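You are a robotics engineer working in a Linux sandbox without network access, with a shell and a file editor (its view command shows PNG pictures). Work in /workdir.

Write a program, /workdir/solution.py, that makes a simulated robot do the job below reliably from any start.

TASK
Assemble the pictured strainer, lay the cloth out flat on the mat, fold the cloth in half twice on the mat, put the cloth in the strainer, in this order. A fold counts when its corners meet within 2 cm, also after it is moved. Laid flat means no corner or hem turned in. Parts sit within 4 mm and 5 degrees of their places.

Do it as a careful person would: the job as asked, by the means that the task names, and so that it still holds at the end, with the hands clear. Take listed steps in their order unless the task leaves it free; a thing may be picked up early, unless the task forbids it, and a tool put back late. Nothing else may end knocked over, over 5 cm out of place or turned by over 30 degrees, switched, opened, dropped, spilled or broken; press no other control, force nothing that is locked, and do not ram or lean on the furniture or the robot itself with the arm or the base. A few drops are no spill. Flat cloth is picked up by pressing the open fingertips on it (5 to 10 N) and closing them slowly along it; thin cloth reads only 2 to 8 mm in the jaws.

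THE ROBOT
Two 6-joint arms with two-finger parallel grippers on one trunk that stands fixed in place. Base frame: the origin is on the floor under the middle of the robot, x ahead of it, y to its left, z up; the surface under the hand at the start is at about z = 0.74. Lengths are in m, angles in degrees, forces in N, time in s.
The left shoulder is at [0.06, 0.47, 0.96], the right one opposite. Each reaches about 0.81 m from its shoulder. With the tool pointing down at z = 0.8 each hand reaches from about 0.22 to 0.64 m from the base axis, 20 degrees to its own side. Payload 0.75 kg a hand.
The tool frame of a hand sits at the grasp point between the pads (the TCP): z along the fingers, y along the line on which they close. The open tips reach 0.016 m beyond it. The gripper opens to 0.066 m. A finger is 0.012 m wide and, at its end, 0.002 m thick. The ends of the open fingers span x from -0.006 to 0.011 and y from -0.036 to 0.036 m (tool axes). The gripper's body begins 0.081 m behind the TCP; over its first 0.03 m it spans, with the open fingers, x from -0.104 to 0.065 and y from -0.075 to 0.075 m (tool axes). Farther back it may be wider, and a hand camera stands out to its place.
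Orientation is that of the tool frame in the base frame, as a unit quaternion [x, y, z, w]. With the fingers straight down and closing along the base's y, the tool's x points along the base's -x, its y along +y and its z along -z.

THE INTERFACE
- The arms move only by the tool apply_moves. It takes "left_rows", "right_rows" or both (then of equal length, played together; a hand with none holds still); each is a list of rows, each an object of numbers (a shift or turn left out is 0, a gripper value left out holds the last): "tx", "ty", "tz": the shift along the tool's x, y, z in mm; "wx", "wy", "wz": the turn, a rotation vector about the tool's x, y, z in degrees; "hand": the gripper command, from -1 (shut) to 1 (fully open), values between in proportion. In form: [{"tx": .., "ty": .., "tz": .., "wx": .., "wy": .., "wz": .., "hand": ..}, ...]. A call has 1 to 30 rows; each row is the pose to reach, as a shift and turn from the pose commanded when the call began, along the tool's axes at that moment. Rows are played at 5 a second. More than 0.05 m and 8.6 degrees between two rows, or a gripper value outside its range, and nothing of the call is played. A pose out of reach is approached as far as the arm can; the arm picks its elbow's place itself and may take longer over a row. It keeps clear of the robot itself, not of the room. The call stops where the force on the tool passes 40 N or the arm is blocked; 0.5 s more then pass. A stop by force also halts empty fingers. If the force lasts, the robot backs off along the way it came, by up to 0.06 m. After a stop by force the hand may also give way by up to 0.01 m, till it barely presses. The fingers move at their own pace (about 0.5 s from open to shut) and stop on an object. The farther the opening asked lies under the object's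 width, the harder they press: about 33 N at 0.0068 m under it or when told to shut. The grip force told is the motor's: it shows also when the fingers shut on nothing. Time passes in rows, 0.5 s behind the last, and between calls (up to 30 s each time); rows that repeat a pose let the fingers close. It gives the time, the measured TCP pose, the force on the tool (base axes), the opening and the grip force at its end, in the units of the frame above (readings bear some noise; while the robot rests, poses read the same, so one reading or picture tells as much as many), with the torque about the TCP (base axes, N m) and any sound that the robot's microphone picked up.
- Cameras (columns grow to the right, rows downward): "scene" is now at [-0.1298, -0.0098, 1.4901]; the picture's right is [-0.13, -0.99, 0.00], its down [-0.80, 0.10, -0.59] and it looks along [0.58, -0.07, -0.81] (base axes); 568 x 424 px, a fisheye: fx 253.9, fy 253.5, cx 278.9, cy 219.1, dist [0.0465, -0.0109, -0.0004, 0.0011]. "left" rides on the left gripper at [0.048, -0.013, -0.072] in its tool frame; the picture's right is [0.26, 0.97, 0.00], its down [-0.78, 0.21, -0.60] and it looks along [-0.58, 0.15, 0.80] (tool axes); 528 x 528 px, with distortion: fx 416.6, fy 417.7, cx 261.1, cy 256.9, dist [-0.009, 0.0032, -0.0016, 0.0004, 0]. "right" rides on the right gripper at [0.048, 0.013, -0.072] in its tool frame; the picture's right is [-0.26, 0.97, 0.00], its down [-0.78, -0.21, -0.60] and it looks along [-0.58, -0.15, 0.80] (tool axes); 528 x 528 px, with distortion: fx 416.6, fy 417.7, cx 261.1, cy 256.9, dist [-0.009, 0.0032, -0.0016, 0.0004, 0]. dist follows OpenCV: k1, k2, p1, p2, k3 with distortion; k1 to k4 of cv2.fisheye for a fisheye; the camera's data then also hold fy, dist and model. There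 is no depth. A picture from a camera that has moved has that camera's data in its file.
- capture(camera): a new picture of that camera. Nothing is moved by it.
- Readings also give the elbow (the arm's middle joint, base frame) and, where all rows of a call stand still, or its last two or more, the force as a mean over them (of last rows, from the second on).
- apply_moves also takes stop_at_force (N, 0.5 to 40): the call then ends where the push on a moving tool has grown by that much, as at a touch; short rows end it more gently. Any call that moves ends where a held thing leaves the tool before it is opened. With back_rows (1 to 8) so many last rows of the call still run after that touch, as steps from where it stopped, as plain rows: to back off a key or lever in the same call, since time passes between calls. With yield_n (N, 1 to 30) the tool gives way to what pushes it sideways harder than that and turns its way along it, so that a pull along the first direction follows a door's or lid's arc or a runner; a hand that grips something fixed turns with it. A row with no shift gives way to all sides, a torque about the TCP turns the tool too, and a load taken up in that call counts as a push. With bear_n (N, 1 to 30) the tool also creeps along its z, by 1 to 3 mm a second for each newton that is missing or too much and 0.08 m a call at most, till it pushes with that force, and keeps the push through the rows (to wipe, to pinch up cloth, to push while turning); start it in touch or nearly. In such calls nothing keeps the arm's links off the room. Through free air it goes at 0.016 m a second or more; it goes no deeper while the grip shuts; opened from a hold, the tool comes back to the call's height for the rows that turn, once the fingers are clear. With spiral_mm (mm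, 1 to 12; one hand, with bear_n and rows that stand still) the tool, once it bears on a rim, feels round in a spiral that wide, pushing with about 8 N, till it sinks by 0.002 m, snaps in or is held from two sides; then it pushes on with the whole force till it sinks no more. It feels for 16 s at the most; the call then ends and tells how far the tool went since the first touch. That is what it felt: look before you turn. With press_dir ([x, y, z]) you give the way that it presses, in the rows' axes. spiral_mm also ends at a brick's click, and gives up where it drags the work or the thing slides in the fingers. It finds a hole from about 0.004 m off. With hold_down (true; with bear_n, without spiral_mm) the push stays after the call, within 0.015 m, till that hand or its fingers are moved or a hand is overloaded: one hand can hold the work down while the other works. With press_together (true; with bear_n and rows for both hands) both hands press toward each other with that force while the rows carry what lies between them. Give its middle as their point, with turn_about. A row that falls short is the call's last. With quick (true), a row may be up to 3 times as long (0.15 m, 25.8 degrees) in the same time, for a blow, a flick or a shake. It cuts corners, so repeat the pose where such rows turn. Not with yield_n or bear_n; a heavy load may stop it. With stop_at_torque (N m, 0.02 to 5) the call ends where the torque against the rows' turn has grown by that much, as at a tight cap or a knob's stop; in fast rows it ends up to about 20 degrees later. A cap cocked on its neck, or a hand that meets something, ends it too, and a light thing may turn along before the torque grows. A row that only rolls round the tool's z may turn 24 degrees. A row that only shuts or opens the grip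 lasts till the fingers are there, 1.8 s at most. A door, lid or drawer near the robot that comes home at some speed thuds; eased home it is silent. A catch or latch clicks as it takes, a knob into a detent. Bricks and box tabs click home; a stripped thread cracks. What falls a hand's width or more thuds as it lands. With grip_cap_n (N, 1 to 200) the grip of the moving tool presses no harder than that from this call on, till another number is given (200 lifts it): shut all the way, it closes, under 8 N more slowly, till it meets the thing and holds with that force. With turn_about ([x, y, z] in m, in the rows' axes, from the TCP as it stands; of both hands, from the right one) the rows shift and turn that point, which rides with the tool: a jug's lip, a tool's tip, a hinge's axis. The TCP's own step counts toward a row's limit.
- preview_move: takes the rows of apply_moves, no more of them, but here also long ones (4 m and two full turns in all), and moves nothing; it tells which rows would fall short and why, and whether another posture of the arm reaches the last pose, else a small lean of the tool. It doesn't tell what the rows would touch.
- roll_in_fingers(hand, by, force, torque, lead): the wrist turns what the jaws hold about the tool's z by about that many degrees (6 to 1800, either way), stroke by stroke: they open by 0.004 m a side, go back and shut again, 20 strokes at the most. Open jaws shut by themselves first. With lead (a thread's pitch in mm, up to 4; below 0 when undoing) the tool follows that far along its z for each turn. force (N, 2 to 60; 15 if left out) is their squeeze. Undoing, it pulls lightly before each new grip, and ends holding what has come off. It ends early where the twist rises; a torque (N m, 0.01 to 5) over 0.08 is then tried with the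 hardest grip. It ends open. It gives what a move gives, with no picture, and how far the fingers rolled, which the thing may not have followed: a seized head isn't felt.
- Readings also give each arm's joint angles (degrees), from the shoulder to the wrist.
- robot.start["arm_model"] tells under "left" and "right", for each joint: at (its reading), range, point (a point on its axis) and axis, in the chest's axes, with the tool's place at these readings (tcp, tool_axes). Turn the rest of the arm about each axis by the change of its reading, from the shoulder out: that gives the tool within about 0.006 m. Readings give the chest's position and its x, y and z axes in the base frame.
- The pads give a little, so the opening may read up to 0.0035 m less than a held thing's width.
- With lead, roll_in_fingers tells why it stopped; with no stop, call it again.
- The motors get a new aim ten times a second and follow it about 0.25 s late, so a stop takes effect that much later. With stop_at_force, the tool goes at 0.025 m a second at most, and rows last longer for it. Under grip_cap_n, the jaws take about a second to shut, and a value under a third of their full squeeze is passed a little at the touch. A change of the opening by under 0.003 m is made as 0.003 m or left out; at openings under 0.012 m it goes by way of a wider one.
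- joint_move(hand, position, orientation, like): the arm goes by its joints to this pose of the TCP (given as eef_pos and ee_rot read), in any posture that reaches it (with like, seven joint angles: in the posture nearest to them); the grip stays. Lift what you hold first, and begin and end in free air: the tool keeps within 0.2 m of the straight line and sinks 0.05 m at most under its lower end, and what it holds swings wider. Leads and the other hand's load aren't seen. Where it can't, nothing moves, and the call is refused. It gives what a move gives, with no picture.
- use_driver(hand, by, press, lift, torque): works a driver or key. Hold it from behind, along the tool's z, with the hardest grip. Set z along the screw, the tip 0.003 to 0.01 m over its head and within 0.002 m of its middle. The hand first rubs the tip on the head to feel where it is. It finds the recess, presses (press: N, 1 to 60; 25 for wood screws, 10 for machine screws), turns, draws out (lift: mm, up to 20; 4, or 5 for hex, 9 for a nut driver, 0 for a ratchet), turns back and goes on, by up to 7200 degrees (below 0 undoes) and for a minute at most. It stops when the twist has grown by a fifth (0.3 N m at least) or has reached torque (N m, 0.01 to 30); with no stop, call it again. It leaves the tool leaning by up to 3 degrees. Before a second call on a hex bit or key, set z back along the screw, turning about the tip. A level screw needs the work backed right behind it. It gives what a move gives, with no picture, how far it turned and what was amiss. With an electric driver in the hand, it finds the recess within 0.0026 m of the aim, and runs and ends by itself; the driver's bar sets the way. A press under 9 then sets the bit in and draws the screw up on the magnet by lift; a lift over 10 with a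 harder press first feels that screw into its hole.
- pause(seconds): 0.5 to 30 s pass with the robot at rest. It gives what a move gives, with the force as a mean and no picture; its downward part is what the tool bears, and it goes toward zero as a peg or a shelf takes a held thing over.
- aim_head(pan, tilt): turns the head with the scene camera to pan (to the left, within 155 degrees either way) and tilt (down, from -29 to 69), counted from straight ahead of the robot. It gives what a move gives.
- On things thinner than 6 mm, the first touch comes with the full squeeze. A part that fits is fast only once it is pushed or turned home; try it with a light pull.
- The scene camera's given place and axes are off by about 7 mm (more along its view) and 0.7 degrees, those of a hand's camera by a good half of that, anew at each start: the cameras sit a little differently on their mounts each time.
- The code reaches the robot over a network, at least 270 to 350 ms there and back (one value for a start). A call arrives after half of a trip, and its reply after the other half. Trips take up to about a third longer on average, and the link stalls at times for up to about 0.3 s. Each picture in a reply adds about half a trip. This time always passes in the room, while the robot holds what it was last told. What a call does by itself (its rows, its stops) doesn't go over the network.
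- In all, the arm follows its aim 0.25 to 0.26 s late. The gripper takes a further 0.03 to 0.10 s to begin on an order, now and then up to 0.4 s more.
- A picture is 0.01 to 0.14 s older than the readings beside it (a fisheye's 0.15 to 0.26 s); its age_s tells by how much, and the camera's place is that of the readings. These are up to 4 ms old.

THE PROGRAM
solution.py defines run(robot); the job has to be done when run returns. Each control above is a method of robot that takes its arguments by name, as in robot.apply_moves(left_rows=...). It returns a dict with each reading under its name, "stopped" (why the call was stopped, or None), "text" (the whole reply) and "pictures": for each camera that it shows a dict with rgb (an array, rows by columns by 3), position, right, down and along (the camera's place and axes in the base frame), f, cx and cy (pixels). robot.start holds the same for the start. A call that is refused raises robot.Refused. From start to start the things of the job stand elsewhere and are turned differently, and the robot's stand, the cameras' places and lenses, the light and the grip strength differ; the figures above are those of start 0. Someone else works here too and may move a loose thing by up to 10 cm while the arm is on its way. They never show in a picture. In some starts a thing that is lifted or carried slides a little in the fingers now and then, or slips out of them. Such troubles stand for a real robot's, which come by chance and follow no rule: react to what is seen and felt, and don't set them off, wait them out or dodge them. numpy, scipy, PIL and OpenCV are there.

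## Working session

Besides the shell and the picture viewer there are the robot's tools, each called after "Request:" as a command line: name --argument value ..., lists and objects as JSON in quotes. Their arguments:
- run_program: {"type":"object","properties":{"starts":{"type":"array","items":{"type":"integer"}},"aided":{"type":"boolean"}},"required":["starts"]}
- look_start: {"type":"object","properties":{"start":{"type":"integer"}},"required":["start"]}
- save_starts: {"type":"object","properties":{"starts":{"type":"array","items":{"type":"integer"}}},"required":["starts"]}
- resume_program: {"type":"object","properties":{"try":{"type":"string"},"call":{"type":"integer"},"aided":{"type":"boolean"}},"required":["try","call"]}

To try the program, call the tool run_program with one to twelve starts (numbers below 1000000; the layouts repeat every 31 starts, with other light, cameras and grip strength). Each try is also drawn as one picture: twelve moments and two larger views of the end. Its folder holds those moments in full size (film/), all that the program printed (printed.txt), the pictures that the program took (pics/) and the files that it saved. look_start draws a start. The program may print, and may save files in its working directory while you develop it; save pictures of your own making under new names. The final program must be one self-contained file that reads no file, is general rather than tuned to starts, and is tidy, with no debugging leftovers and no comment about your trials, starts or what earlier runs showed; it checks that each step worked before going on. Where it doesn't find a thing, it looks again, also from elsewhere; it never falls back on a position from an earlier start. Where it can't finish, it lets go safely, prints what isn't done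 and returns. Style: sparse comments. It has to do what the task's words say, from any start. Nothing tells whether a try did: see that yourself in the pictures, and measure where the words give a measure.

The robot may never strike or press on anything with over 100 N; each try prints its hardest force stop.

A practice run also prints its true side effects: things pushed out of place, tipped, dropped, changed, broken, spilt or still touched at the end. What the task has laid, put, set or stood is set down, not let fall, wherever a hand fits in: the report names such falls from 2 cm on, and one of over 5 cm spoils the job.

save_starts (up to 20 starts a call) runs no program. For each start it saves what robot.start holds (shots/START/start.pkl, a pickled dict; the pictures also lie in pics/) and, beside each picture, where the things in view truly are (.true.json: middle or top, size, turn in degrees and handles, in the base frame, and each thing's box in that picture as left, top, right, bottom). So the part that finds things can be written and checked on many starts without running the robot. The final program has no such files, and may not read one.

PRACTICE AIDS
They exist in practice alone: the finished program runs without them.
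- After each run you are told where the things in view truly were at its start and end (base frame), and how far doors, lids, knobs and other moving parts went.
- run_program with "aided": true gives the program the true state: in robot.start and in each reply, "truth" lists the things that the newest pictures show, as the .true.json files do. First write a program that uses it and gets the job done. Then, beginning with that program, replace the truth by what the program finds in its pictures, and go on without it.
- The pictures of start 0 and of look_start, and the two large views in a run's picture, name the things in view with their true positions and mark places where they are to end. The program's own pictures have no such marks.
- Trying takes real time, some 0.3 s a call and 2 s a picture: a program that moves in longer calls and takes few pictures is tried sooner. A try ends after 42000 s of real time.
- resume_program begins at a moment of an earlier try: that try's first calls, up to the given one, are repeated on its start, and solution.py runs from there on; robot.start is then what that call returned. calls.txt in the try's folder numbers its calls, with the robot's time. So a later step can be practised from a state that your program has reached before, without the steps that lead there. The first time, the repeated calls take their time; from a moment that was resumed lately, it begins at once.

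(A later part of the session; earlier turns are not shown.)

```bash
cd /workdir && cat src/78_fold.py
```

```text
# ---------------------------------------------------------------- folding and stowing the cloth

HALF_SIDE, PLEAT = 0.138, 0.015
# A pinch takes only the top layer, so layers are clamped from the side: how far along and in from their corner, and what the jaws then read.
INSET, BITE = 0.03, 0.024
TWO_LAYERS, FOUR_LAYERS = 0.002, 0.0033
# The lower fingertip's way at the mat's edge: how far inward, how high above the table, and the opening.
SETTING = [(-0.03, 0.15, 0.046), (-0.003, 0.012, 0.046), (0, 0, 0.046)]
SHUTTING = [(0.004 * s, 0.006 + 0.009 * s, 0.046 * (1 - s)) for s in (0, 0.3, 0.6, 0.8, 1)]
# Where the other hand may bear on the cloth to push it there: how far along and in from the clamp.
PUSHES = np.array([(0.026, 0.08), (0.024, 0.092), (0.022, 0.105), (0.022, 0.115), (0.01, 0.115)])
Push = collections.namedtuple('Push', 'origin shift swing offsets')
# The hands' routes, and the edges of the lower half that each hand's camera expects: a point, the way out across it, and a weight.
Turnover = collections.namedtuple('Turnover', 'routes edges')
OPEN_FINGERS = Shape([[(-12, -48, -30), (12, 48, 16)]], None, spacing=15)
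# Lean, pitch and skew of a hand that reaches in from its side.
ATTITUDES = np.array(list(itertools.product(range(10, 61, 5), range(-20, 41, 5), range(-45, 46, 5))), float)
# In the sieve the opened fingers leave by way of the corners, so that none is left drooping.
LEAVING = np.array([(0.001, 0.001, 0.002), (-0.037, -0.007, -0.002), (-0.042, -0.024, 0.018), (-0.042, -0.024, 0.11)])
ARC = np.array([0.08, 0.19, 0.32, 0.46, 0.6, 0.74, 0.87, 0.975, 1])


def landing(end, way, length, drag):
    """A way for the fingertips that lays hanging cloth down so that it trails behind them."""
    s = np.linspace(0, 1, 8)[:, None]
    path = end - way * (length + drag) * (1 - s) + UP * (length - 0.004) * (1 - 0.25 * s - 0.75 * s ** 2.5)
    return [path[0] + UP * 0.03, *path]


def arc(first, last):
    return first + (last - first) * ARC[:, None] + np.sin(np.pi * ARC)[:, None] * UP * 0.105


def sideways(arm, point, roll, lean, pitch, skew):
    """The pose of a hand that reaches in from its side, with the fingers above each other, rolled over away from the robot."""
    R = spin(-arm.side * skew) @ tool_down(0, lean, -90 * arm.side) @ turn(-UP * arm.side * np.radians(roll)) @ turn([0, np.radians(pitch), 0])
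    return pose(point - R[:, 2] * TIP, R)


def finger_at(arm, tip, width, lean, skew):
    """The sideways pose in which the lower fingertip is at tip."""
    T = sideways(arm, tip, 0, lean, 0, skew)
    return shifted(T, T[:3, 1] * np.sign(T[2, 1]) * (width / 2 + 0.002))


def open_hand_gap(T, other):
    ends = apply(other.tool(), [[0, y * (other.width / 2 + 0.003), TIP] for y in (1, -1)])
    return min(hand_gap(T, other.tool()), OPEN_FINGERS.distance(T, ends))


def edge_offset(view, point, way, limit):
    """How far beyond the point on the mat, going that way, the cloth ends; at most limit either way. What the fingers hide does not count."""
    offsets = np.arange(-limit, limit, 0.0005)
    pixels = view.project(at(point, MAT_TOP + 0.003) + np.outer(offsets, way))
    evidence = view.sample((paleness(view) - 0.2) * ~view.dark, pixels)
    return offsets[np.argmax(np.cumsum(evidence) - 100 * np.abs(offsets))]


def is_folded(sight, times, ease):
    """Whether the footprint is that of the cloth folded once or twice with its edges together, give or take ease."""
    if not sight.found:
        return False
    _, sides, stray = sight.rectangle(0.5)
    dbg('folded?', times, sight.area, np.round(sides * 1000), stray)  # DBG
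    short, long = np.sort(sides).reshape(2, 2)
    if times == 1:
        return np.abs(short - 0.1385).max() < 0.0095 + ease and np.abs(long - 0.277).max() < 0.016 + ease and stray < 0.0155 + ease
    return np.abs(sides - 0.1405).max() < 0.015 + ease and stray < 0.019 + ease


def inner_edge(light, plain):
    """Which cells lie behind the innermost of the faint, straight steps that run nearly along the rows."""
    rise = np.gradient(blur(light, 0.6), axis=0) * plain
    rise = np.minimum(rise - plain * blur(rise, 3) / (blur(plain, 3) + 1e-3), 0.02)
    (rows, columns), slopes = np.indices(light.shape), np.linspace(-0.4, 0.4, 41)
    sheared = [map_coordinates(rise, [rows + slope * (columns - 60), columns], order=1) for slope in slopes]
    scores = uniform_filter1d(sheared, 50)[:, :110, 60:110].max(2)
    best = scores.max(0)
    peaks = np.flatnonzero((best > 0.0055 + 1.2 * np.median(best[60:])) & (best == maximum_filter1d(best, 9)))
    dbg('steps', np.median(best[60:]), [(int(i) // 2 - 15, int(best[i] * 1000)) for i in peaks])  # DBG
    return rows >= (peaks[-1] + slopes[scores[:, peaks[-1]].argmax()] * (columns - 60) if len(peaks) else 0)


def corner_spread(view, quad):
    """How far apart a close view shows the layers' corners to be, at the quad's near right corner."""
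    step, cells = 0.0005, np.stack(np.indices((170, 170)), -1)
    pixels = view.project(quad[1] + UP * 0.004 + (cells - 30) * step @ unit(quad[[0, 2]] - quad[1]))
    cloth = cv2.morphologyEx(np.uint8(view.sample(paleness(view) * bright(view), pixels) > 0.5), cv2.MORPH_OPEN, np.ones((7, 7)))
    plain, light = cv2.erode(cloth * (view.sample(stripes(view), pixels) < 0.05), disc(4)), view.sample(view.light, pixels)
    top = cloth * inner_edge(light, plain) * inner_edge(light.T, plain.T).T
    if not top.any():
        return SIDE
    marks = np.array([min(np.argwhere(mask), key=toward(way)[:2].dot) for mask, way in ((top, 45), (cloth, 25), (cloth, 45), (cloth, 65))])
    return norm(marks[:, None] - marks[None]).max() * step


class Laundry(Spreading):
    def __init__(self, rig, mat, sieve):
        super().__init__(rig, mat, sieve)
        # The strip's open near corner lies by the mat's left edge, and its far end in both arms' reach.
        self.strip_heading = -9 - 140 * self.middle[1]
        self.strip_place = self.middle + [-0.008, MAT_HALF - 0.012 - (spin(self.strip_heading) @ [INSET - HALF_SIDE, HALF_SIDE / 2, 0])[1], 0]
        self.packet_place = self.middle + [-0.085, MAT_HALF - 0.085, 0]
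        # Where the free corners of the folded cloth were left.
        self.loose = None
        self.last_seen = None

    def see(self, place, radius):
        self.last_seen = self.find(place, radius)
        dbg_layers('seen', self)  # DBG
        return self.last_seen

    def find_strainer(self):
        rig, known = self.rig, self.sieve
        for lean in (-18, 0):
            views = rig.look_at(rig.right, known[:3, 3] + UP * 0.036, 0, lean, 0.38, -0.2)
            seen = find_sieve(views, known[:3, 3], known[2, 3]) if views else None
            if seen is not None:
                dbg('strainer', mm(difference(seen, known)))  # DBG
                self.note_strainer(pose(seen[:3, 3], spin(wrap(heading(seen[:, 0]) - heading(known[:, 0]), 90)) @ known[:3, :3]))
                return True
        return False

    def corners_meet(self, arm, quad, corner, yaw, limit):
        """Whether a close look shows the layers together at that corner of the quad."""
        rig, target = self.rig, quad[corner] + unit(quad.mean(0) - quad[corner]) * 0.021 + UP * 0.004
        lift = UP * max(0, SAFE_HEIGHT - 0.064 - target[2])
        above = rig.vantage(arm, target + lift, yaw, 0, 0.16, -0.2)
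        if above is None:
            return True
        rig.go({arm: above})
        rig.move(arm, shifted(above, -lift), step=0.02)
        spread = corner_spread(rig.look(arm), np.roll(quad, 1 - corner, 0))
        dbg('spread', arm.name, corner, spread, limit, int(norm(upright(above)[0]))); dbg_layers('close', self); note('close', index=DBG['pics'], quad=np.roll(quad, 1 - corner, 0), corners=true_corners(self.mat) if truth('cloth') else None)  # DBG
        return spread < limit

    # ------------------------------------------------------------ sliding and clamping

    def sliding_route(self, arm, spot, place, swing, yaw):
        """Cost and poses that draw the open fingertips from the spot to the place, turning them by swing."""
        poses, cost, lean, joints = [], 0, 0, None
        for share in np.linspace(0, 1, 3 + int(abs(swing) / 25)):
            for lean in sorted(range(-48, 49, 4), key=lambda a: abs(a) + 0.5 * abs(a - lean)):
                T = standing(at(spot + (place - spot) * share ** (1 + abs(swing) / 90), MAT_TOP + 0.004), tool_down(yaw + swing * share, lean), 0)
                q = arm.reach(T, margin=3)
                if (q is not None and (joints is None or np.abs(q - joints).max() < 1) and self.crowding(T) < 0.5
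                        and all(open_hand_gap(T, other) > 0.008 for other in self.rig.holding)):
                    break
            else:
                return np.inf, arm, None
            poses, cost, joints = poses + [T], cost + abs(lean), q
        return cost, arm, poses

    def slide(self, origin, shift, swing, offsets=np.zeros((1, 3))):
        """Shift the folded cloth and turn it about the origin, with a free hand at the first of the offsets that it reaches."""
        for offset in offsets:
            options = (self.sliding_route(arm, origin + offset, origin + shift + spin(swing) @ offset, swing, yaw)
                       for arm in self.rig.arms if arm not in self.rig.holding for yaw in range(0, 360, 20))
            for cost, arm, poses in sorted(options, key=lambda option: option[0]):
                if poses and self.way_up({arm: poses[0]}) and self.way_up({arm: poses[-1]}):
                    dbg('slide', arm.name, cost, offset, shift, swing, np.round(poses[-1][:3, 0], 1))  # DBG
                    return self.drag({arm: poses}, FULL_OPEN)
        return False

    def scoop_route(self, quad, inset, overlap, radius=np.inf):
        """Poses that set the left hand's lower finger on the table beside the mat, inset from the cloth's near left corner, and shut the hand.

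        Also returns the hand's skew, and the slide that makes the cloth overlap the finger, on a curve of that radius.
        """
        arm, out, along = self.rig.left, self.mat[:3, 1], unit(quad[3] - quad[0])
        rim, inward, wanted = quad[0] + along * inset, spin(-90) @ along, np.degrees(0.028 / radius) - heading(along)
        for lean, skew in sorted(itertools.product((55, 50, 45), range(0, 36, 5)), key=lambda a: abs(a[1] - wanted) - 3 * a[0]):
            gap = (MAT_HALF + 0.003 + 0.007 * np.sin(np.radians(skew)) - (rim - self.middle) @ out) / (-inward @ out)
            poses = [finger_at(arm, at(rim + inward * (depth - gap), TABLE + z), width, lean, skew) for depth, z, width in SETTING + SHUTTING]
            if all(arm.reach(T, margin=2) is not None and self.crowding(T) < 0.9 for T in poses):
                dbg('scoop', lean, skew, wanted, gap, tips(poses[-1]), np.degrees(arm.reach(poses[-1], margin=2)).round())  # DBG
                length = gap + overlap
                return poses, skew, Push(rim, -inward * length, -np.degrees(length / radius), PUSHES @ [along, inward])
        raise Failed('the hand does not reach the mat\'s edge')

    def squeeze(self, route, marks):
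        arm = self.rig.left
        path = self.rig.lines({arm: route}, 0.05)[arm]
        return self.rig.play({arm: path}, {arm: np.interp(np.linspace(0, len(marks) - 1, len(path)), range(len(marks)), [mark[2] for mark in marks])})

    def back_out(self, route):
        rig = self.rig
        rig.holding = [arm for arm in rig.holding if arm is rig.right]
        self.squeeze(route[-2:len(SETTING) - 1:-1], SHUTTING[-2::-1])
        rig.move(rig.left, shifted(route[len(SETTING)], [0, 0.045, 0.004]), step=0.012)

    def scoop(self, route, push, least):
        """The right hand slides the cloth off the mat's edge onto the left one's lower finger. That hand shuts, and keeps what reads as all layers.

        Returns its picture from before it shut, or None.
        """
        rig, left = self.rig, self.rig.left
        rig.go({left: route[0]}, SETTING[0][2])
        rig.move(left, route[1], step=0.02)
        rig.settle([left], 0.001, 0.7, 3)
        rig.holding = [left]
        done = rig.move(left, route[2], step=0.004) and rig.move(left, route[2], force=-3 * UP)
        dbg('set', mm(difference(left.tool(), route[2])), dbg_lower_tip(left))  # DBG
        done = done and self.slide(*push)
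        dbg_layers('pushed', self)  # DBG
        view = rig.look(left)
        done = done and self.squeeze(route[len(SETTING):], SHUTTING) and left.width > least
        dbg_layers('clamped', self); dbg_bite(self, left)  # DBG
        return view if done else self.back_out(route)

    def rolling_route(self, arm, start, points, rolls, leans, skews):
        """Sideways poses through the points, as near to the wanted attitudes as the arm and the strainer allow, or None."""
        poses, attitude, joints = [], np.array([leans[0], 0, skews[0]]), arm.reach(start, margin=-3)
        for point, roll, lean, skew in zip(points, rolls, leans, skews):
            costs = np.abs(ATTITUDES - [lean, 0, skew]).sum(1) + ((ATTITUDES - attitude) ** 2).sum(1) / 25
            for attitude in ATTITUDES[np.argsort(costs)[:700]]:
                T = sideways(arm, point, roll, *attitude)
                q = arm.reach(T, margin=2) if self.crowding(T) < 0.7 else None
                if q is not None and q[4] > 0.3 and (joints is None or np.abs(q - joints).max() < 1.3):
                    break
            else:
                dbg('no side pose', arm.name, point, roll)  # DBG
                return None
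            dbg('side', arm.name, point, int(roll), attitude, np.degrees(q).round()) if os.environ.get('LEGS') else None  # DBG
            poses, joints = poses + [T], q
        return poses

    def unclamp(self, arm, route):
        """Open a little on the way to the first pose, draw the fingers out to the second, and rise through the rest."""
        rig = self.rig
        dbg_layers('laid', self)  # DBG
        rig.holding = []
        path = rig.lines({arm: route[:1]}, 0.003)[arm]
        rig.play({arm: path}, {arm: np.linspace(0, 0.016, len(path) + 1)[1:]})
        dbg_layers('opened', self)  # DBG
        rig.move(arm, route[1], step=0.008)
        rig.move(arm, *route[2:], step=0.018)
        dbg_layers('released', self)  # DBG

    # ------------------------------------------------------------ first fold

    def fold_once(self, sight, strip):
        """Lift the cloth by a pleat in each hand, so that both halves hang, and lay it down with the fold toward the robot."""
        rig, quad = self.rig, sight.rectangle()[0]
        # The lower half gets a little more, which it loses when its corner is clamped.
        ends = [near + unit(far - near) * (min(norm(far - near) / 2, HALF_SIDE) + more) for near, far, more in zip(quad[:2], quad[:1:-1], (0.003, 0.001))]
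        along, middle = unit(ends[0] - ends[1]), np.mean(ends, 0)
        pinches = {arm: Pinch(end - along * arm.side * 0.025, heading(along) + 90, 0.04) for arm, end in zip(rig.arms, ends)}
        path = landing(strip - AWAY * (SIDE / 4 - PLEAT) + UP * 0.009, -AWAY, HALF_SIDE - PLEAT, 0.025)
        path = [middle + UP * 0.04, *np.linspace(at(middle, path[0][2]), path[0], 4), *path[1:]]
        swings = np.clip((np.arange(len(path)) - 1) / 3, 0, 1) * wrap(90 - heading(along))
        routes = {arm: [p + spin(s) @ (pinch.spot - middle) for p, s in zip(path, swings)] for arm, pinch in pinches.items()}
        turns = dict.fromkeys(pinches, swings)
        poses = self.choose(pinches, routes, turns)[1]
        if not poses:
            raise Failed('the hands do not reach across the cloth')
        dbg_mark(self, quad)  # DBG
        if not (self.pinch(pinches, poses) and self.carry(part(routes, 0, 2), step=0.018) and self.carry(part(routes, 2, 5), part(turns, 2, 5), 0.018)):
            return False
        rig.rest(0.8)
        dbg_layers('lifted', self)  # DBG
        return self.lay(part(routes, 5), -AWAY, SWEEP)

    # ------------------------------------------------------------ second fold

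    def strip_errors(self, quad):
        """How far the strip must be shifted and turned to lie in its place, with the fold to the right."""
        lengthwise = max(quad[0] + quad[3] - quad[1] - quad[2], quad[2] + quad[3] - quad[0] - quad[1], key=norm)
        return at(self.strip_place - quad.mean(0), 0), (self.strip_heading - heading(lengthwise) + 45) % 180 - 45

    def turn_strip(self, sight):
        quad = sight.quad()
        middle, (shift, swing) = quad.mean(0), self.strip_errors(quad)
        shares = np.linspace(0, 1, int(abs(swing) / 15) + 3)
        dbg('turn strip', mm(shift), swing)  # DBG
        for length in np.copysign(0.075, swing - 25) * np.array([1, -1]):
            offset = spin(self.strip_heading - swing) @ [length, -0.025, 0]
            with contextlib.suppress(Failed):
                return self.draw({self.rig.left: middle - offset, self.rig.right: middle + offset}, middle + np.outer(shares, shift), swing * shares)
        return self.slide(middle, shift, swing)

    def corner_route(self, start, skew, end, along):
        """Poses that roll the corner in the left hand over along the strip and lay it down at the end, and then take the hand away."""
        last, s = at(end, MAT_TOP + 0.016), np.minimum(ARC / ARC[-2], 1)
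        away = [last + spin(90) @ along * out + UP * z for out, z in ((-0.003, 0.005), (0.026, 0.006), (0.032, 0.03), (0.032, 0.07), (0.032, 0.11))]
        leans, skews = [60] * 6 + [55, 50, 50, 50, 50, 45, 40, 35], skew - 2 * (skew + heading(along)) * np.r_[s, [1] * 5]
        # Just before the end, the hand turns its camera toward the far hem.
        skews[len(ARC) - 3:len(ARC) - 1] -= [10, 20]
        for roll in (180, 165, 150):
            rolls = roll * np.r_[s + 0.08 * np.sin(2 * np.pi * s), 1, 1, 0.9, 0.8, 0.7]
            route = self.rolling_route(self.rig.left, start, [*arc(tips(start), last), *away], rolls, leans, skews)
            if route:
                dbg('turnover', roll, int(skews[-1]), -90 - int(heading(route[-6][:3, 2])), int(norm(upright(route[-6])[0])), last)  # DBG
                return route
        raise Failed('the hands do not reach across the cloth')

    def pinch_fold(self, view, expected, skew, more):
        """While the left hand holds its corner, the right one pinches the hem by the fold, and so much more. Returns a Turnover or None."""
        (left, right), sight = self.rig.arms, self.look(expected.mean(0), 0.17)
        if not sight.found:
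            return None
        quad, held = sight.fitted(expected), left.tool(left.goal)
        clamp, along = tips(held), unit(quad[2] + quad[3] - quad[0] - quad[1])
        out = spin(90) @ along
        hem, width = INSET + edge_offset(view, clamp - along * INSET - out * 0.005, -along, 0.009), (clamp - quad[1]) @ out
        travel, spot = along * (2 * HALF_SIDE - 2 * hem), clamp + along * (0.025 - hem) + out * (0.016 - width)
        dbg('pulled', mm(quad - [0, self.middle[1], 0])[:, :2].tolist(), mm(quad[1] - expected[1])[:2], mm([along, out] @ (clamp - quad[1])), heading(expected[3] - expected[0]), heading(along)); dbg_cloth('pulled', self)  # DBG
        dbg('hem', hem, 'width', width)  # DBG
        if abs(width - 0.116) > 0.014:
            return None
        end = clamp + travel
        route = self.corner_route(held, skew, end, along)
        pinches = {right: Pinch(spot + along * more / 2, heading(along), 0.04 + more, 0.017, slack=15)}
        points = arc(at(pinches[right].spot, MAT_TOP + 0.013), at(spot + travel - along * (0.006 + more) + out * 0.004, MAT_TOP + 0.014))
        poses = self.choose(pinches, {right: points})[1]
        taken = poses and self.pinch(pinches, poses, tries=1) and right.width > FIRM
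        planned = taken and self.plan({right: right.tool(right.goal)}, {right: points})[1]
        if not planned:
            return self.release(keep=[left]) if poses else None
        dbg_layers('both', self)  # DBG
        edges = {left: [(end + along * (hem - 0.003) - out * 0.015, along, 1), (end + along * 0.015 + out * 0.02, out, 0.5)],
                 right: [(end + along * 0.01 - out * (width + 0.001), -out, 0.5)]}
        return Turnover({left: route} | planned, edges)

    def turn_over(self, routes, edges):
        """Stop just short of the end, where each hand's camera finds an edge of the lower half, and come down on that."""
        rig, (left, right), last = self.rig, self.rig.arms, len(ARC) - 1
        if not (rig.follow(part(routes, 0, last), 0.014) and left.width > EMPTY):
            return False
        views = {arm: rig.look(arm) for arm in edges}
        shift = sum(way * weight * edge_offset(views[arm], point, way, 0.015) for arm in edges for point, way, weight in edges[arm])
        dbg('aim', mm([edge_offset(views[arm], point, way, 0.015) for arm in edges for point, way, weight in edges[arm]])); dbg_layers('hover', self)  # DBG
        # Taut cloth leaves the lower half alone, but it must be slack when it is let go.
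        wanted, span = tips(left.tool(left.goal)) - tips(right.tool(right.goal)), tips(left.tool()) - tips(right.tool())
        slack = unit(at(span, 0)) * np.clip(norm(wanted) - norm(span) + 0.001, 0.006, 0.015)
        dbg('slack', norm(slack))  # DBG
        routes = {arm: [shifted(T, shift + slack * (arm is right)) for T in route[last:]] for arm, route in routes.items()}
        if not rig.follow(part(routes, 0, 1), 0.01):
            return False
        rig.settle(rig.arms, 0.002, 1, 1)
        dbg_layers('over', self)  # DBG
        rig.play({right: [right.goal] * 3}, {right: [0.01, 0.02, 0.03]})
        T = routes[right][0]
        rig.move(right, standing(at(tips(T), MAT_TOP + 0.005), T[:3, :3], 0.03), step=0.004, force=-3 * UP)
        self.unclamp(left, routes[left][1:])
        self.withdraw([right])
        return True

    def fold_again(self, sight, least):
        """Clamp the strip's open near corner, pinch the other near corner, and lay both on the far ones."""
        quad, turnover = sight.quad(), None
        clamp, skew, push = self.scoop_route(quad, INSET, 0.013, 0.2)
        view = self.scoop(clamp, push, least)
        if not view:
            return False
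        expected = push.origin + push.shift + (quad - push.origin) @ spin(push.swing).T
        with contextlib.suppress(Failed):
            for more in (0, 0.006, 0.012):
                turnover = turnover or self.pinch_fold(view, expected, skew, more)
        return self.turn_over(*turnover) if turnover else self.back_out(clamp)

    def pat(self, sight, corner):
        quad = sight.quad()
        outward = unit(quad[corner] - quad.mean(0))
        return self.smooth_singly(Pinch(quad[corner] - outward * 0.018, heading(outward), 0, slack=90, press=5), 0.013)

    def fold_twice(self, sight, ease):
        """Returns the sight of the folded cloth, or None if it has to be laid flat again."""
        strip = self.place - AWAY * 0.03
        done = self.attempt(self.fold_once, sight, strip)
        sight = self.see(strip, 0.17 if done else 0.19)
        self.loose, tolerance = sight.quad()[3] if done else None, 0.8
        for rounds in range(7):
            if not is_folded(sight, 1, max(ease, 0.003) if rounds else ease):
                break
            shift, swing = self.strip_errors(sight.quad())
            dbg('strip errors', mm(shift), swing)  # DBG
            if max(abs(shift[0]) / 0.015, abs(shift[1] - 0.002 * swing) / 0.009, abs(swing) / 5) < tolerance:
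                if not all(self.attempt(self.corners_meet, self.rig.left, sight.quad(), corner, self.strip_heading + yaw, 0.021 + ease)
                           for corner, yaw in ((3, -105), (0, -75))):
                    break
                done, tolerance = self.attempt(self.fold_again, sight, TWO_LAYERS - ease / 20), 0.6
                sight = self.see(sight.middle + toward(self.strip_heading) * 0.068 + [0, 0.02, 0], 0.12) if done else self.see(sight.middle, 0.17)
            else:
                self.attempt(self.turn_strip, sight)
                sight, tolerance = self.see(self.strip_place, 0.17), tolerance + 0.2
            self.loose = sight.quad()[3]
        if sight.area > 0.36:
            return None
        for corner in (2, 3):
            self.attempt(self.pat, sight, corner)
        return self.see(sight.middle, 0.12)

    # ------------------------------------------------------------ stowing

    def ways_into_sieve(self, start, skew, inset):
        """The left hand's route that hangs the cloth up with its free corners to the right, and the right hand's that takes it there into the sieve."""
        (left, right), first, aloft = self.rig.arms, tips(start), np.array([0.43, 0.04, 1.0])
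        s = np.linspace(0, 1, 7)[1:]
        up = self.rolling_route(left, start, first + (aloft - first) * np.c_[s ** 2, s ** 2, s], 90 * s ** 2, 55 - 35 * s, skew * (1 - s))
        if not up:
            raise Failed('the hand does not get the cloth up')
        taken = sideways(right, apply(up[-1], [inset - BITE, 0, TIP + 0.015]), 90, 55, 0, 0)
        slant = wrap(heading(self.sieve[:, 0]), 90)
        way = toward(slant - 135)
        path = landing(self.sieve[:3, 3] + way * 0.052 + UP * (MESH_HEIGHT + 0.018), way, 0.157, 0.02)
        points = [*np.linspace(tips(taken), path[0] + UP * 0.02, 5)[1:], *path[1:]]
        points += list(path[-1] + LEAVING @ spin(slant).T)
        s = np.clip(np.arange(1, len(points) + 1) / 4, 0, 1)
        # In this attitude the cloth bends across its diagonal, which does not shift the layers on each other.
        down = self.rolling_route(right, taken, points, 90 - 50 * s, 55 - 10 * s, slant * s)
        if not down:
            raise Failed('the hand does not reach into the strainer')
        dbg('leans', [int(norm(upright(T)[0])) for T in up + down], int(heading(down[-5][:3, 2])), hand_gap(up[-1], taken))  # DBG
        return up, [taken, *down]

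    def hand_over(self, taken, least):
        rig, (left, right) = self.rig, self.rig.arms
        rig.go({right: backed(taken, 0.06)})
        rig.settle(rig.arms, 0.002, 1, 2)
        dbg_layers('offered', self); dbg_bite(self, left)  # DBG
        if not (rig.move(right, taken, step=0.012) and rig.grip([right], 0) and right.width > least):
            dbg_layers('missed', self)  # DBG
            rig.grip([right], FULL_OPEN)
            rig.move(right, backed(taken, 0.06))
            rig.park(right)
            return False
        dbg_layers('clamped', self); dbg_bite(self, right)  # DBG
        rig.holding = [right]
        rig.grip([left], 0.03)
        rig.move(left, shifted(left.tool(left.goal), [0, 0.04, 0.04]), step=0.015)
        rig.park(left)
        return True

    def lift_into_sieve(self, sight, least):
        """Clamp the cloth by its stack of free corners, pass it to the right hand, and lay it into the sieve."""
        rig, inset = self.rig, 0.046
        clamp, skew, push = self.scoop_route(sight.quad(), inset, 0.016)
        up, down = self.ways_into_sieve(clamp[-1], skew, inset)
        if not self.scoop(clamp, push, least):
            return False
        rig.park(rig.right)
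        if not (rig.move(rig.left, *up, step=0.018) and self.hand_over(down[0], least) and rig.move(rig.right, *down[1:5], step=0.018)):
            return False
        rig.rest(0.8)
        dbg_layers('hung', self)  # DBG
        if not (self.has_cloth() and rig.move(rig.right, *down[5:-4], step=0.016) and self.has_cloth()):
            return False
        self.unclamp(rig.right, down[-4:])
        return True

    def stow(self, sight, ease):
        """Bring the folded cloth to the mat's left edge, free corners first, and lift it into the sieve. True if it was let go there."""
        tolerance = 0.8
        for rounds in range(8):
            quad = sight.quad()
            middle, self.loose = quad.mean(0), min(quad, key=lambda p: norm(p - self.loose))
            if not is_folded(sight, 2, max(ease, 0.003) if rounds else ease):
                return False
            shift, swing = at(self.packet_place - middle, 0), wrap(135 - heading(self.loose - middle))
            dbg('packet errors', mm(shift), swing)  # DBG
            if max(norm(shift) / 0.013, abs(swing) / 7) < tolerance:
                if self.attempt(self.lift_into_sieve, sight, FOUR_LAYERS - ease / 20):
                    return True
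                tolerance = 0.6
            elif self.attempt(self.slide, middle, shift, swing):
                self.loose, middle, tolerance = self.packet_place + spin(swing) @ (self.loose - middle), self.packet_place, tolerance + 0.2
            sight = self.see(middle, 0.12)
        return False

    def lies_in_sieve(self, ease):
        """Pat the free corners down, and see that the cloth is inside the walls with these corners together."""
        sight = self.see(self.sieve[:3, 3], 0.12)
        is_folded(sight, 2, 0)  # DBG
        if square_distance(self.sieve, sight.outline).max() < 0.108:
            self.attempt(self.pat, sight, 1)
            sight = self.see(self.sieve[:3, 3], 0.12)
        quad = sight.quad()
        self.loose = quad[1]
        if square_distance(self.sieve, sight.outline).max() > 0.108 or not 0.19 < sight.area < 0.34:
            return False
        dbg('in sieve', square_distance(self.sieve, sight.outline).max(), sight.area, is_folded(sight, 2, 0))  # DBG
        return self.attempt(self.corners_meet, self.rig.right, quad, 1, 15, 0.018 + ease)
```

```bash
cd /workdir && cat src/50_assembly.py
```

```text
# ---------------------------------------------------------------- assembling

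SQUARE_IN_HAND = np.r_[0.004, 0.008, 0.003, np.radians([4, 0.5, 2])]
IN_HAND = np.r_[0.004, 0.008, 0.003, np.radians([4, 12, 2])]
NEAR_SEAT = np.r_[0.004, 0.004, 0.004, np.radians([2, 6, 1.5])]
VIEW_ERROR = np.r_[0.002, 0.002, 0.0005, np.radians([0.05, 0.05, 0.3])]
# A part that is held up is rubbed to and fro: x and y in mm, heading in degrees.
RUBS = [(4.5, 0, 0), (-5.5, 0, 0.8), (3, 5, 0), (6.5, 0, 0.8)]
BODY = HAND.points[HAND.points[:, 2] < -0.075]


def finger_points(opening):
    return np.array([[x * (0.006 + 0.15 * back), side * (opening / 2 + outer * (0.002 + 0.42 * back)), TIP - back]
                     for back in np.arange(0, 0.07, 0.004) for side in (1, -1) for x in (1, -1) for outer in (0, 1)])


def clearance(points, obstacles):
    return min([1] + [shape.distance(S, points) for shape, S in obstacles])


def plan_grasp(arm, middle, looks, thickness, depth, rolls, obstacles, tilt=0):
    """The most upright reachable tool pose astride a bar that keeps the hand off the obstacles, and its opening; or None."""
    best = np.inf, None
    for look, roll, pitch in itertools.product(looks, rolls, range(-24, 25, 6)):
        cost = abs(roll) / 8 + abs(pitch) / 12
        R = turn(toward(look) * np.radians(tilt + roll)) @ tool_down(look, pitch)
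        T = pose(middle + R[:, 2] * (depth - TIP), R)
        opening = thickness * (np.cos(np.radians(roll)) + abs(np.sin(np.radians(roll)))) + 0.012
        T = shifted(T, UP * max(0, TABLE + 0.0005 - apply(T, finger_points(opening))[:, 2].min()))
        if cost > best[0] or any(arm.reach(S, margin=4) is None for S in (T, shifted(T, UP * 0.07), backed(T, 0.09))):
            continue
        room = clearance(apply(T, np.r_[finger_points(opening), BODY, BODY - [0, 0, 0.03]]), obstacles)
        cost += 700 * max(0, 0.004 - room) + abs(arm.reach(T)[5]) / 10
        if room > 0 and cost < best[0]:
            best = cost, (T, opening)
    return best[1]


def squared(held):
    """A held rail's pose once its bar lies flat against the pads."""
    across = max((side * held[:3, axis] for side in (1, -1) for axis in (0, 2)), key=lambda v: v[1])
    R = turn(unit(np.cross(across, [0, 1, 0])) * np.arccos(np.clip(across[1], -1, 1))) @ held[:3, :3]
    return pose(apply(held, BAR) * [1, 0, 1] - R @ BAR, R)


def offset(shape, A, B):
    return norm(apply(A, shape.points) - apply(B, shape.points)).max()


class Assembly:
    def __init__(self, rig, mat):
        self.rig, self.mat = rig, mat
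        self.dish = None
        self.filled = []
        self.loose = []
        self.notch_heading = None
        self.held = None
        self.taken_from = None
        self.sieve = None
        self.side_turns = [0, -30]
        self.doubts = 0

    def fixed(self):
        return [(DISH, self.dish)] + [(RAIL, self.dish @ seat) for seat in self.filled]

    def ground(self, p):
        return MAT_TOP if square_distance(self.mat, p) < MAT_HALF else TABLE

    def stand_by(self):
        self.rig.go({self.rig.left: pose([0.3, self.mat[1, 3] + 0.2, 1.0], tool_down(-65, 10))})

    def side_views(self, target):
        """The left hand's pictures from two sides of the dish, each trued on its rim. They renew its pose while no sieve hides it."""
        rig = self.rig
        yaw = next((yaw for yaw in (-62, -70, -78) if rig.vantage(rig.left, target, yaw, 15, 0.37, 0) is not None), -86)
        self.side_turns.reverse()
        views = sum((rig.look_at(rig.left, target, yaw + turned, 15, 0.37, 0) for turned in self.side_turns), [])
        if not views:
            raise Failed('the left hand does not get to see the dish')
        dish, agree = fit([DISH_RIM], views, self.dish, ON_TABLE, (0.008, 0.004, 0.002), self.fixed()[1:])
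        dbg('side dish', len(views), agree, mm(difference(dish, self.dish)))  # DBG
        if agree > 0.25 and len(self.filled) < 3:
            self.dish = dish
        for view in views:
            dish, agree = fit([DISH_RIM], [view], self.dish, VIEW_ERROR, (0.006, 0.003, 0.002), self.fixed()[1:])
            if agree > 0.25:
                view.T = self.dish @ inverse(dish) @ view.T
        return views

    def close_on(self, arm, part, grasp, opening, widths, unmoved=lambda: True):
        """Go down to the grasp and shut; returns the part's pose in the hand, or comes back up without it."""
        rig = self.rig
        rig.move(arm, backed(grasp, 0.035), width=opening)
        rig.settle([arm], 0.0012, 0.7, 3)
        if unmoved() and rig.move(arm, grasp, step=0.012) and (rig.settle([arm], 0.0022, 0.7, 2) or rig.arrived(arm, 0.005, 2)):
            dbg('at grasp', mm(difference(arm.tool(), grasp)), arm.width, opening)  # DBG
            rig.grip([arm], 0)
            dbg('gripped', arm.width, mm(difference(arm.tool(), grasp)))  # DBG
            if widths[0] < arm.width < widths[1] and unmoved():
                rig.holding, self.doubts = [arm], 0
                if part[2, 3] < MAT_TOP + 0.005:
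                    self.taken_from = part
                self.held = inverse(arm.tool()) @ part
                return self.held
            rig.grip([arm], opening)
        rig.move(arm, backed(grasp, 0.09))

    def let_go(self, arm, opening):
        self.rig.holding = []
        self.rig.grip([arm], opening)
        self.rig.move(arm, backed(arm.tool(arm.goal), 0.04), step=0.015)
        self.rig.rise(arm, 0.07, FULL_OPEN)

    def put_back(self, arm):
        """Stand a part that did not go in where it was taken from."""
        if arm.width > 0.003:
            self.rig.park(self.rig.other(arm))
            place = self.taken_from @ inverse(self.held)
            if self.rig.move(arm, shifted(place, UP * max(0, arm.tool(arm.goal)[2, 3] - place[2, 3])), step=0.025):
                self.rig.move(arm, place, step=0.008)

    def persist(self, step, *arguments):
        """Repeat a step until it works."""
        for _ in range(10):
            dbg_time()  # DBG
            try:
                if step(*arguments):
                    return True
            except self.rig.troubles:
                dbg('TROUBLE', traceback.format_exc())  # DBG
                self.loose, self.sieve = [], None
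                for arm in self.rig.holding:
                    with contextlib.suppress(Failed):
                        self.put_back(arm)
                    self.let_go(arm, 0.03)
        return False

    def measure_held(self, shapes, held, target):
        """The held part's pose in the right hand, or None if it is not seen there."""
        views, tool = self.side_views(target), self.rig.right.tool()
        best, square = (0, None), shapes == [RAIL] and self.rig.right.width < 0.0165
        if square:
            held = squared(held)
        for slide, tilt in itertools.product((0, -0.02, 0.02), (0, -0.12, 0.12)):
            guess = tool @ pose([slide, 0, 0], turn([0, tilt, 0])) @ held
            part, agree = fit(shapes, views, guess, SQUARE_IN_HAND if square else IN_HAND, others=self.fixed())
            best = max(best, (agree, part), key=lambda b: b[0])
            if agree > 0.6:
                break
        dbg('held', best[0], best[1] is not None and mm(difference(best[1], tool @ held)))  # DBG
        return inverse(tool) @ best[1] if best[0] > 0.3 else None

    def lower_into(self, shapes, held, seat, hover):
        """Bring the held part over its seat, line it up and ease it in, or else put it back. True if it went in."""
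        rig, arm = self.rig, self.rig.right
        for _ in range(5):
            if not rig.move(arm, shifted(self.dish @ seat, UP * hover) @ inverse(held), step=0.03) or arm.width < 0.003:
                break
            measured = self.measure_held(shapes, held, (self.dish @ seat)[:3, 3] + UP * 0.03)
            if measured is None:
                continue
            change = offset(shapes[0], held, measured)
            held = self.held = measured
            if change < 0.015:
                if self.ease_in(held, self.dish @ seat):
                    return True
                rig.rise(arm, hover - (arm.tool(arm.goal) @ held)[2, 3] + (self.dish @ seat)[2, 3])
        dbg('GAVE UP', arm.width)  # DBG
        self.put_back(arm)
        return False

    def ease_in(self, held, seat):
        """Straight down, kept in line by the readings until just above the notches, and then by feel. False if the part is held up."""
        rig, arm = self.rig, self.rig.right
        trim, rubs = np.zeros(6), iter(RUBS)

        def go(height, nudges=(0,), step=0.006):
            poses = (nudged(shifted(seat, UP * height), trim + nudge) @ inverse(held) for nudge in nudges)
            if not rig.move(arm, *poses, step=step) or arm.width < 0.003:
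                raise Failed('the part was lost')
            dbg('eased', height, len(nudges), mm(difference(arm.tool() @ held, seat)))  # DBG
            return difference(arm.tool() @ held, seat)

        with contextlib.suppress(Failed):
            for aim in (0.023, 0.0195, 0.016, 0.013, 0.0105):
                error = go(aim) - np.r_[0, 0, aim, 0, 0, 0]
                if aim < 0.018 and error[2] > 0.003:
                    return False
                trim -= 0.8 * error if aim > 0.018 else np.where(np.abs(error) > [0.0002, 0.0004, 1, 1, 1, 0.002], 0.7 * error, 0)
            height = aim
            while height > 0.0014:
                aim = max(height - 0.005, -0.001)
                height = go(aim)[2]
                if height > max(aim + 0.002, 0.0014):
                    rub = next(rubs, None)
                    if rub is None:
                        break
                    nudge = np.r_[rub[0] / 1000, rub[1] / 1000, 0, 0, 0, np.radians(rub[2])]
                    height = go(height - 0.003, (0, nudge, -nudge, 0), 0.0025)[2]
            return height < 0.002
        return False

    def inspect(self, shapes, seat):
        """Where the released part is seen (None if not near its seat), and whether it sits in the seat."""
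        views = self.side_views((self.dish @ seat)[:3, 3] + UP * 0.02)
        for x, z in ((0, 0), (0, 0.008), (0.012, 0.008), (-0.012, 0.008)):
            part, agree = fit(shapes, views, shifted(self.dish @ seat, [x, 0, z]), NEAR_SEAT, others=self.fixed())
            if agree > 0.35:
                break
        dbg('inspect', agree, mm(difference(part, self.dish @ seat)), offset(shapes[0], part, self.dish @ seat))  # DBG
        return (part, offset(shapes[0], part, self.dish @ seat) < 0.0042) if agree > 0.35 else (None, False)

    # ------------------------------------------------------------ rails

    def survey(self):
        rig = self.rig
        rig.park()
        self.dish, views = find_dish(rig, self.filled)
        for yaw, shift in ((-90, 0.0), (90, 0.05)):
            views += rig.look_at(rig.right, [0.65, self.dish[1, 3] + shift, TABLE], yaw, -15, 0.42, -0.2)
        self.loose = sorted(rails_on_table(views, self.dish, self.mat, 3 - len(self.filled), self.fixed()),
                            key=lambda T: (not on_its_feet(T), T[0, 3]))
        if len(self.loose) + len(self.filled) < 3:
            over_mat = (rig.look_at(rig.right, self.mat[:3, 3] - [0.05, 0, 0], yaw, lean, 0.34, -0.2) for yaw, lean in ((10, -15), (80, -15)))
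            fallen = rail_on_mat(sum(over_mat, []), self.mat)
            if fallen is None:
                rig.park(rig.right)
                views = views[:1] + self.side_views(self.dish[:3, 3] + UP * 0.05)
                fallen = rail_on_dish(views, self.dish, self.mat, self.fixed() + [(RAIL, T) for T in self.loose])
            self.loose[:0] = [] if fallen is None else [fallen]
        dbg('true rails', [(t['centre'], t['yaw']) for t in truth('bearer rail') or []])  # DBG

    def rail_grasp(self, rail, obstacles):
        """A grasp on the rail's middle or else on an end; also its opening."""
        look = wrap(heading(rail[:, 1]) - 90, 180) - 90
        tilt = np.degrees(np.arctan2(np.cross(UP, rail[:3, 2]) @ toward(look), rail[2, 2]))
        for along in (0, -0.131, 0.131):
            grasp = plan_grasp(self.rig.right, apply(rail, BAR + [0, along, 0]), [look], 0.016, 0.0085, range(-44, 45, 4), obstacles,
                               0.6 * wrap(tilt, 90))
            if grasp:
                return grasp
        raise Failed('a rail lies out of reach')

    def well_held(self):
        """Whether the rail is held from above by its middle. Caught by its edges, it may turn flat in the fingers at any time."""
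        if self.rig.right.width < 0.0165:
            self.held = squared(self.held)
        return abs(self.held[1, 2]) < 0.42 and self.held[2, 2] < 0 and abs(self.held[0, 3]) < 0.06

    def stand(self, obstacles):
        """Stand the held rail where the hand can take it from above, and return its pose there."""
        rig, arm = self.rig, self.rig.right
        start, carried = arm.tool(arm.goal), np.r_[apply(self.held, RAIL.points), finger_points(0.03), BODY]
        for x in sorted(np.arange(0.16, 0.35, 0.01), key=lambda x: abs(x - 0.25)):
            place = pose(self.dish[:3, 3] + [x, -0.02, 0], spin(0 if (start @ self.held)[1, 1] > 0 else 180))
            end = place @ inverse(self.held)
            if arm.reach(end) is not None and all(clearance(apply(backed(end, back), carried), obstacles) > 0.012 for back in (0, 0.03)):
                break
        else:
            raise Failed('there is no room for the rail')
        for height in np.arange(0.01, 0.1, 0.015):
            route = [pose(at(T[:3, 3], max(start[2, 3], end[2, 3]) + height), T[:3, :3]) for T in (start, end)]
            swept = (apply(nudged(route[0], difference(*route[::-1]) * s), carried) for s in np.linspace(0, 1, 12))
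            if all(clearance(points, obstacles) > 0.004 for points in swept):
                break
        dbg('stand', height, end[:3, 2], end[:3, 3])  # DBG
        if rig.move(arm, *route, step=0.012) and not self.well_held():
            rig.move(arm, place @ inverse(self.held), step=0.005)
            dbg('stood', arm.width, mm(difference(arm.tool(), end)))  # DBG
            self.let_go(arm, 0.032)
            return place

    def meeting(self, place):
        """Poses in which the left hand takes the rail by its top from the right one, and in which it stands it at the place."""
        left, right = self.rig.arms
        for (y, roll), along, end, look, yaw in itertools.product(((0, 45), (0, 60), (0, 30), (0, 85), (0.06, 85), (-0.06, 95)),
                                                                  (0.06, -0.06, 0.08, -0.08), (90, -90), (90, -90), (0, 180)):
            rail = pose([0.42, y, 0.93], turn([-np.radians(roll), 0, 0]) @ spin(end))
            grip = pose(BAR + [0, along, 0.0075], tool_down(look))
            giving, taking, standing = rail @ inverse(self.held), rail @ grip, place @ pose([0, 0, 0], spin(yaw)) @ grip
            joints = [arm.reach(T, margin=6) for arm, T in ((left, taking), (right, giving), (left, standing), (left, backed(taking, 0.09)))]
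            if all(q is not None for q in joints) and abs(joints[0][5] - joints[2][5]) < 2.6 and arm_gap({left: joints[0], right: joints[1]}) > 0.01:
                dbg('meeting', along, roll, end, look, yaw)  # DBG
                return giving, grip, standing
        raise Failed('the hands cannot pass the rail')

    def hand_over(self):
        """A rail that fell on its side is passed to the left hand, which stands it on the mat. Returns its pose there."""
        rig, (left, right) = self.rig, self.rig.arms
        place = pose([self.mat[0, 3] - 0.09, 0.6 * self.mat[1, 3], MAT_TOP])
        rig.park(left)
        if not (rig.rise(right, 0.09) and rig.move(right, pose(at(self.dish[:3, 3], 0.93), right.tool(right.goal)[:3, :3]))):
            return None
        self.well_held()
        giving, grip, standing = self.meeting(place)
        rig.go({right: giving}, None)
        rig.settle([right], 0.002, 1, 2)
        rail = right.tool() @ self.held
        rig.go({left: backed(rail @ grip, 0.09)})
        if right.width < 0.011 or self.close_on(left, rail, rail @ grip, 0.036, (0.011, 0.025)) is None:
            self.put_back(right)
            return self.let_go(right, 0.03)
        self.let_go(right, 0.036)
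        rig.holding, self.taken_from = [left], place
        rig.park(right)
        rig.go({left: shifted(standing, UP * 0.1)}, None)
        stood = rig.move(left, shifted(standing, UP * 0.012), step=0.02) and left.width > 0.011
        if stood:
            rig.settle([left], 0.0015, 0.7, 2)
            rig.move(left, standing, step=0.005, force=-3 * UP)
        dbg('stood', stood, left.width, mm(difference(left.tool(), standing)))  # DBG
        self.let_go(left, 0.032)
        rig.park(left)
        return place if stood else None

    def take_rail(self, rail, anew=2):
        """Pick the rail up; returns its pose in the hand, or None. One that is badly held is put down and taken anew."""
        rig, arm = self.rig, self.rig.right
        obstacles = self.fixed() + [(RAIL, T) for T in self.loose]
        rig.go({arm: backed(self.rail_grasp(rail, obstacles)[0], 0.09)})
        if self.ground(apply(rail, BAR)) == TABLE:
            spread, least = (ON_TABLE, 0.4) if rail[2, 3] < MAT_TOP + 0.005 and np.abs(rail[2, :3]).max() > 0.99 else (NEAR_SEAT, 0.1)
            seen, agree = fit([RAIL], [rig.look(arm)], rail, spread, (0.008, 0.004, 0.002), obstacles)
            dbg('rail again', agree, mm(difference(seen, rail)))  # DBG
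            self.doubts = self.doubts + 1 if agree < least else 0
            if self.doubts in (1, 2):
                return None
            rail = rail if self.doubts else seen
        grasp, opening = self.rail_grasp(rail, obstacles)
        dbg('grasp', grasp[:3, 3], grasp[:3, 2], opening)  # DBG
        if self.close_on(arm, rail, grasp, opening, (0.011, 0.025)) is None:
            return None
        if not self.well_held():
            place = self.stand(obstacles) if -self.held[2, 2] > abs(self.held[1, 2]) - 0.05 else self.hand_over()
            if rig.stopped or not rig.holding:
                return self.take_rail(place, anew - 1) if place is not None and anew else None
        if rig.rise(arm, max(TABLE + 0.072 - (arm.tool(arm.goal) @ self.held)[2, 3], 0.035)) and self.well_held():
            return self.held

    def set_rail(self, seat):
        """One try at the seat. A rail that is left askew in it is the next to be taken."""
        if not self.loose:
            self.survey()
        if not self.loose:
            return False
        self.stand_by()
        held = self.take_rail(self.loose.pop(0))
        went_in = held is not None and self.lower_into([RAIL], held, seat, 0.034)
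        if self.rig.holding:
            self.let_go(self.rig.right, 0.03)
        rail, done = self.inspect([RAIL], seat) if went_in else (None, False)
        if done:
            self.filled.append(seat)
        else:
            self.loose = [] if rail is None else [rail] + self.loose
        return done

    # ------------------------------------------------------------ sieve

    def sight_sieve(self, arm, place, distance=0.36):
        for _ in range(2):
            views = self.rig.look_at(arm, at(place, 0.776), arm.bearing(place), -18, distance, -0.2)
            sieve = find_sieve(views, place, self.ground(place)) if views else None
            if sieve is None or norm(sieve[:2, 3] - place[:2]) < 0.06:
                break
            place = sieve[:3, 3]
        return sieve

    def notch_side(self, sieve):
        """The sieve's pose with the notched walls on its y axis."""
        options, views = [sieve, sieve @ pose([0, 0, 0], spin(90))], []
        for yaw in (45, 80, 15):
            look = yaw + heading(sieve[:, 0])
            views += self.rig.look_at(self.rig.left, sieve[:3, 3] - toward(look) * 0.08, look, 12, 0.33, 0)
            contrasts = [notch_contrast(views, T) for T in options]
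            dbg('notches', len(views), contrasts)  # DBG
            if abs(contrasts[0] - contrasts[1]) > 0.15:
                break
        return options[int(np.argmax(contrasts))]

    def take_sieve(self, arm, sieve, wall):
        """Grip the middle of a wall (its heading from the sieve's x); returns the sieve's pose in the hand, or None."""
        def plan(sieve):
            looks = heading(sieve[:, 0]) + wall + np.array([90, -90])
            grasp = plan_grasp(arm, apply(sieve, toward(wall) * 0.1045 + UP * 0.026), looks, 0.012, 0.01, [0], [])
            if not grasp:
                raise Failed('the sieve stands out of reach')
            return grasp

        def unmoved():
            """Whether the sieve is still in its place, for as long as the fingers leave enough of it in sight."""
            if shares[-1] > 0.7:
                shares.append(fit([SIEVE_RIM], [self.rig.look(arm)], seen, ON_TABLE, (0.006, 0.003, 0.002))[1])
            dbg('unmoved?', shares, truth('strainer') and truth('strainer')[0]['centre'], seen[:2, 3])  # DBG
            self.doubts += shares[-1] < 0.2
            return shares[-1] >= 0.2 or self.doubts > 2

        shares = [1]
        self.rig.go({arm: backed(plan(sieve)[0], 0.1)})
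        seen, agree = fit([SIEVE_RIM], [self.rig.look(arm)], sieve, ON_TABLE, (0.006, 0.003, 0.002))
        dbg('sieve again', agree, mm(difference(seen, sieve)))  # DBG
        return self.close_on(arm, seen, *plan(seen), (0.003, 0.011), unmoved) if agree > 0.4 else None

    def fetch_sieve(self, place):
        """The left hand stands the sieve on the mat, where the right hand reaches it, with its notches along y."""
        rig, arm = self.rig, self.rig.left
        for shift in (0.33, 0.1, 0.5) if self.notch_heading is None else (0.05, 0.33, 0.5):
            sieve = self.sight_sieve(arm, self.mat[:3, 3] + [-0.06, shift, 0], 0.42)
            if sieve is not None:
                break
        else:
            return False
        if self.notch_heading is None:
            sieve = self.notch_side(sieve)
            rig.rise(arm, 0.06)
        elif abs(wrap(heading(sieve[:, 0]) - self.notch_heading, 180)) > 45:
            sieve = sieve @ pose([0, 0, 0], spin(90))
        if norm(apply(sieve, [0, 0.1, 0]) - arm.shoulder) > norm(apply(sieve, [0, -0.1, 0]) - arm.shoulder) or sieve[1, 1] < -0.8:
            sieve = sieve @ pose([0, 0, 0], spin(180))
        held = self.take_sieve(arm, sieve, 90)
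        if held is None:
            return False
        start, high = arm.tool(arm.goal) @ held, MAT_TOP + 0.035
        clear = at([place[0, 3], self.mat[1, 3] + 0.03], high)
        turns = [pose(clear, spin(a)) for a in np.linspace(heading(start[:, 0]), heading(place[:, 0]), 5)]
        route = [shifted(start, UP * 0.04)] + turns + [shifted(place, UP * 0.035)]
        carried = rig.move(arm, *(T @ inverse(held) for T in route), step=0.025)
        dbg('carried', carried, arm.width, mm(difference(arm.tool(), arm.tool(arm.goal))))  # DBG
        self.notch_heading = heading((arm.tool() @ held)[:, 0])
        if carried:
            rig.move(arm, place @ inverse(held), step=0.007, force=-2 * UP)
        self.let_go(arm, 0.026)
        return carried

    def set_sieve(self):
        """One try at the sieve. One that is left askew on the rails is taken from there at the next."""
        rig, arm = self.rig, self.rig.right
        middle, sieve, self.sieve = self.mat[:3, 3], self.sieve, None
        place = pose([middle[0] - 0.065, np.clip(0, middle[1] - 0.05, middle[1] + 0.05), MAT_TOP], self.dish[:3, :3])
        if sieve is None:
            rig.park()
            if self.fetch_sieve(place):
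                rig.park(rig.left)
                sieve = self.sight_sieve(arm, place[:3, 3])
        else:
            self.stand_by()
        held = None if sieve is None else self.take_sieve(arm, sieve, 180)
        if held is None:
            return False
        went_in = rig.rise(arm, TABLE + 0.095 - (arm.tool() @ held)[2, 3]) and self.lower_into([SIEVE, SIEVE_RIM], held, SIEVE_SEAT, 0.04)
        self.let_go(arm, 0.024)
        if not went_in:
            rig.park(arm)
        self.sieve, done = self.inspect([SIEVE, SIEVE_RIM], SIEVE_SEAT)
        return done


def assemble(rig, mat):
    """Returns the sieve's pose."""
    work = Assembly(rig, mat)
    if not all(work.persist(work.set_rail, seat) for seat in RAIL_SEATS):
        raise Failed('a rail could not be set into its notches')
    if not work.persist(work.set_sieve):
        raise Failed('the sieve could not be set on the rails')
    rig.park()
    return work.dish @ SIEVE_SEAT
```

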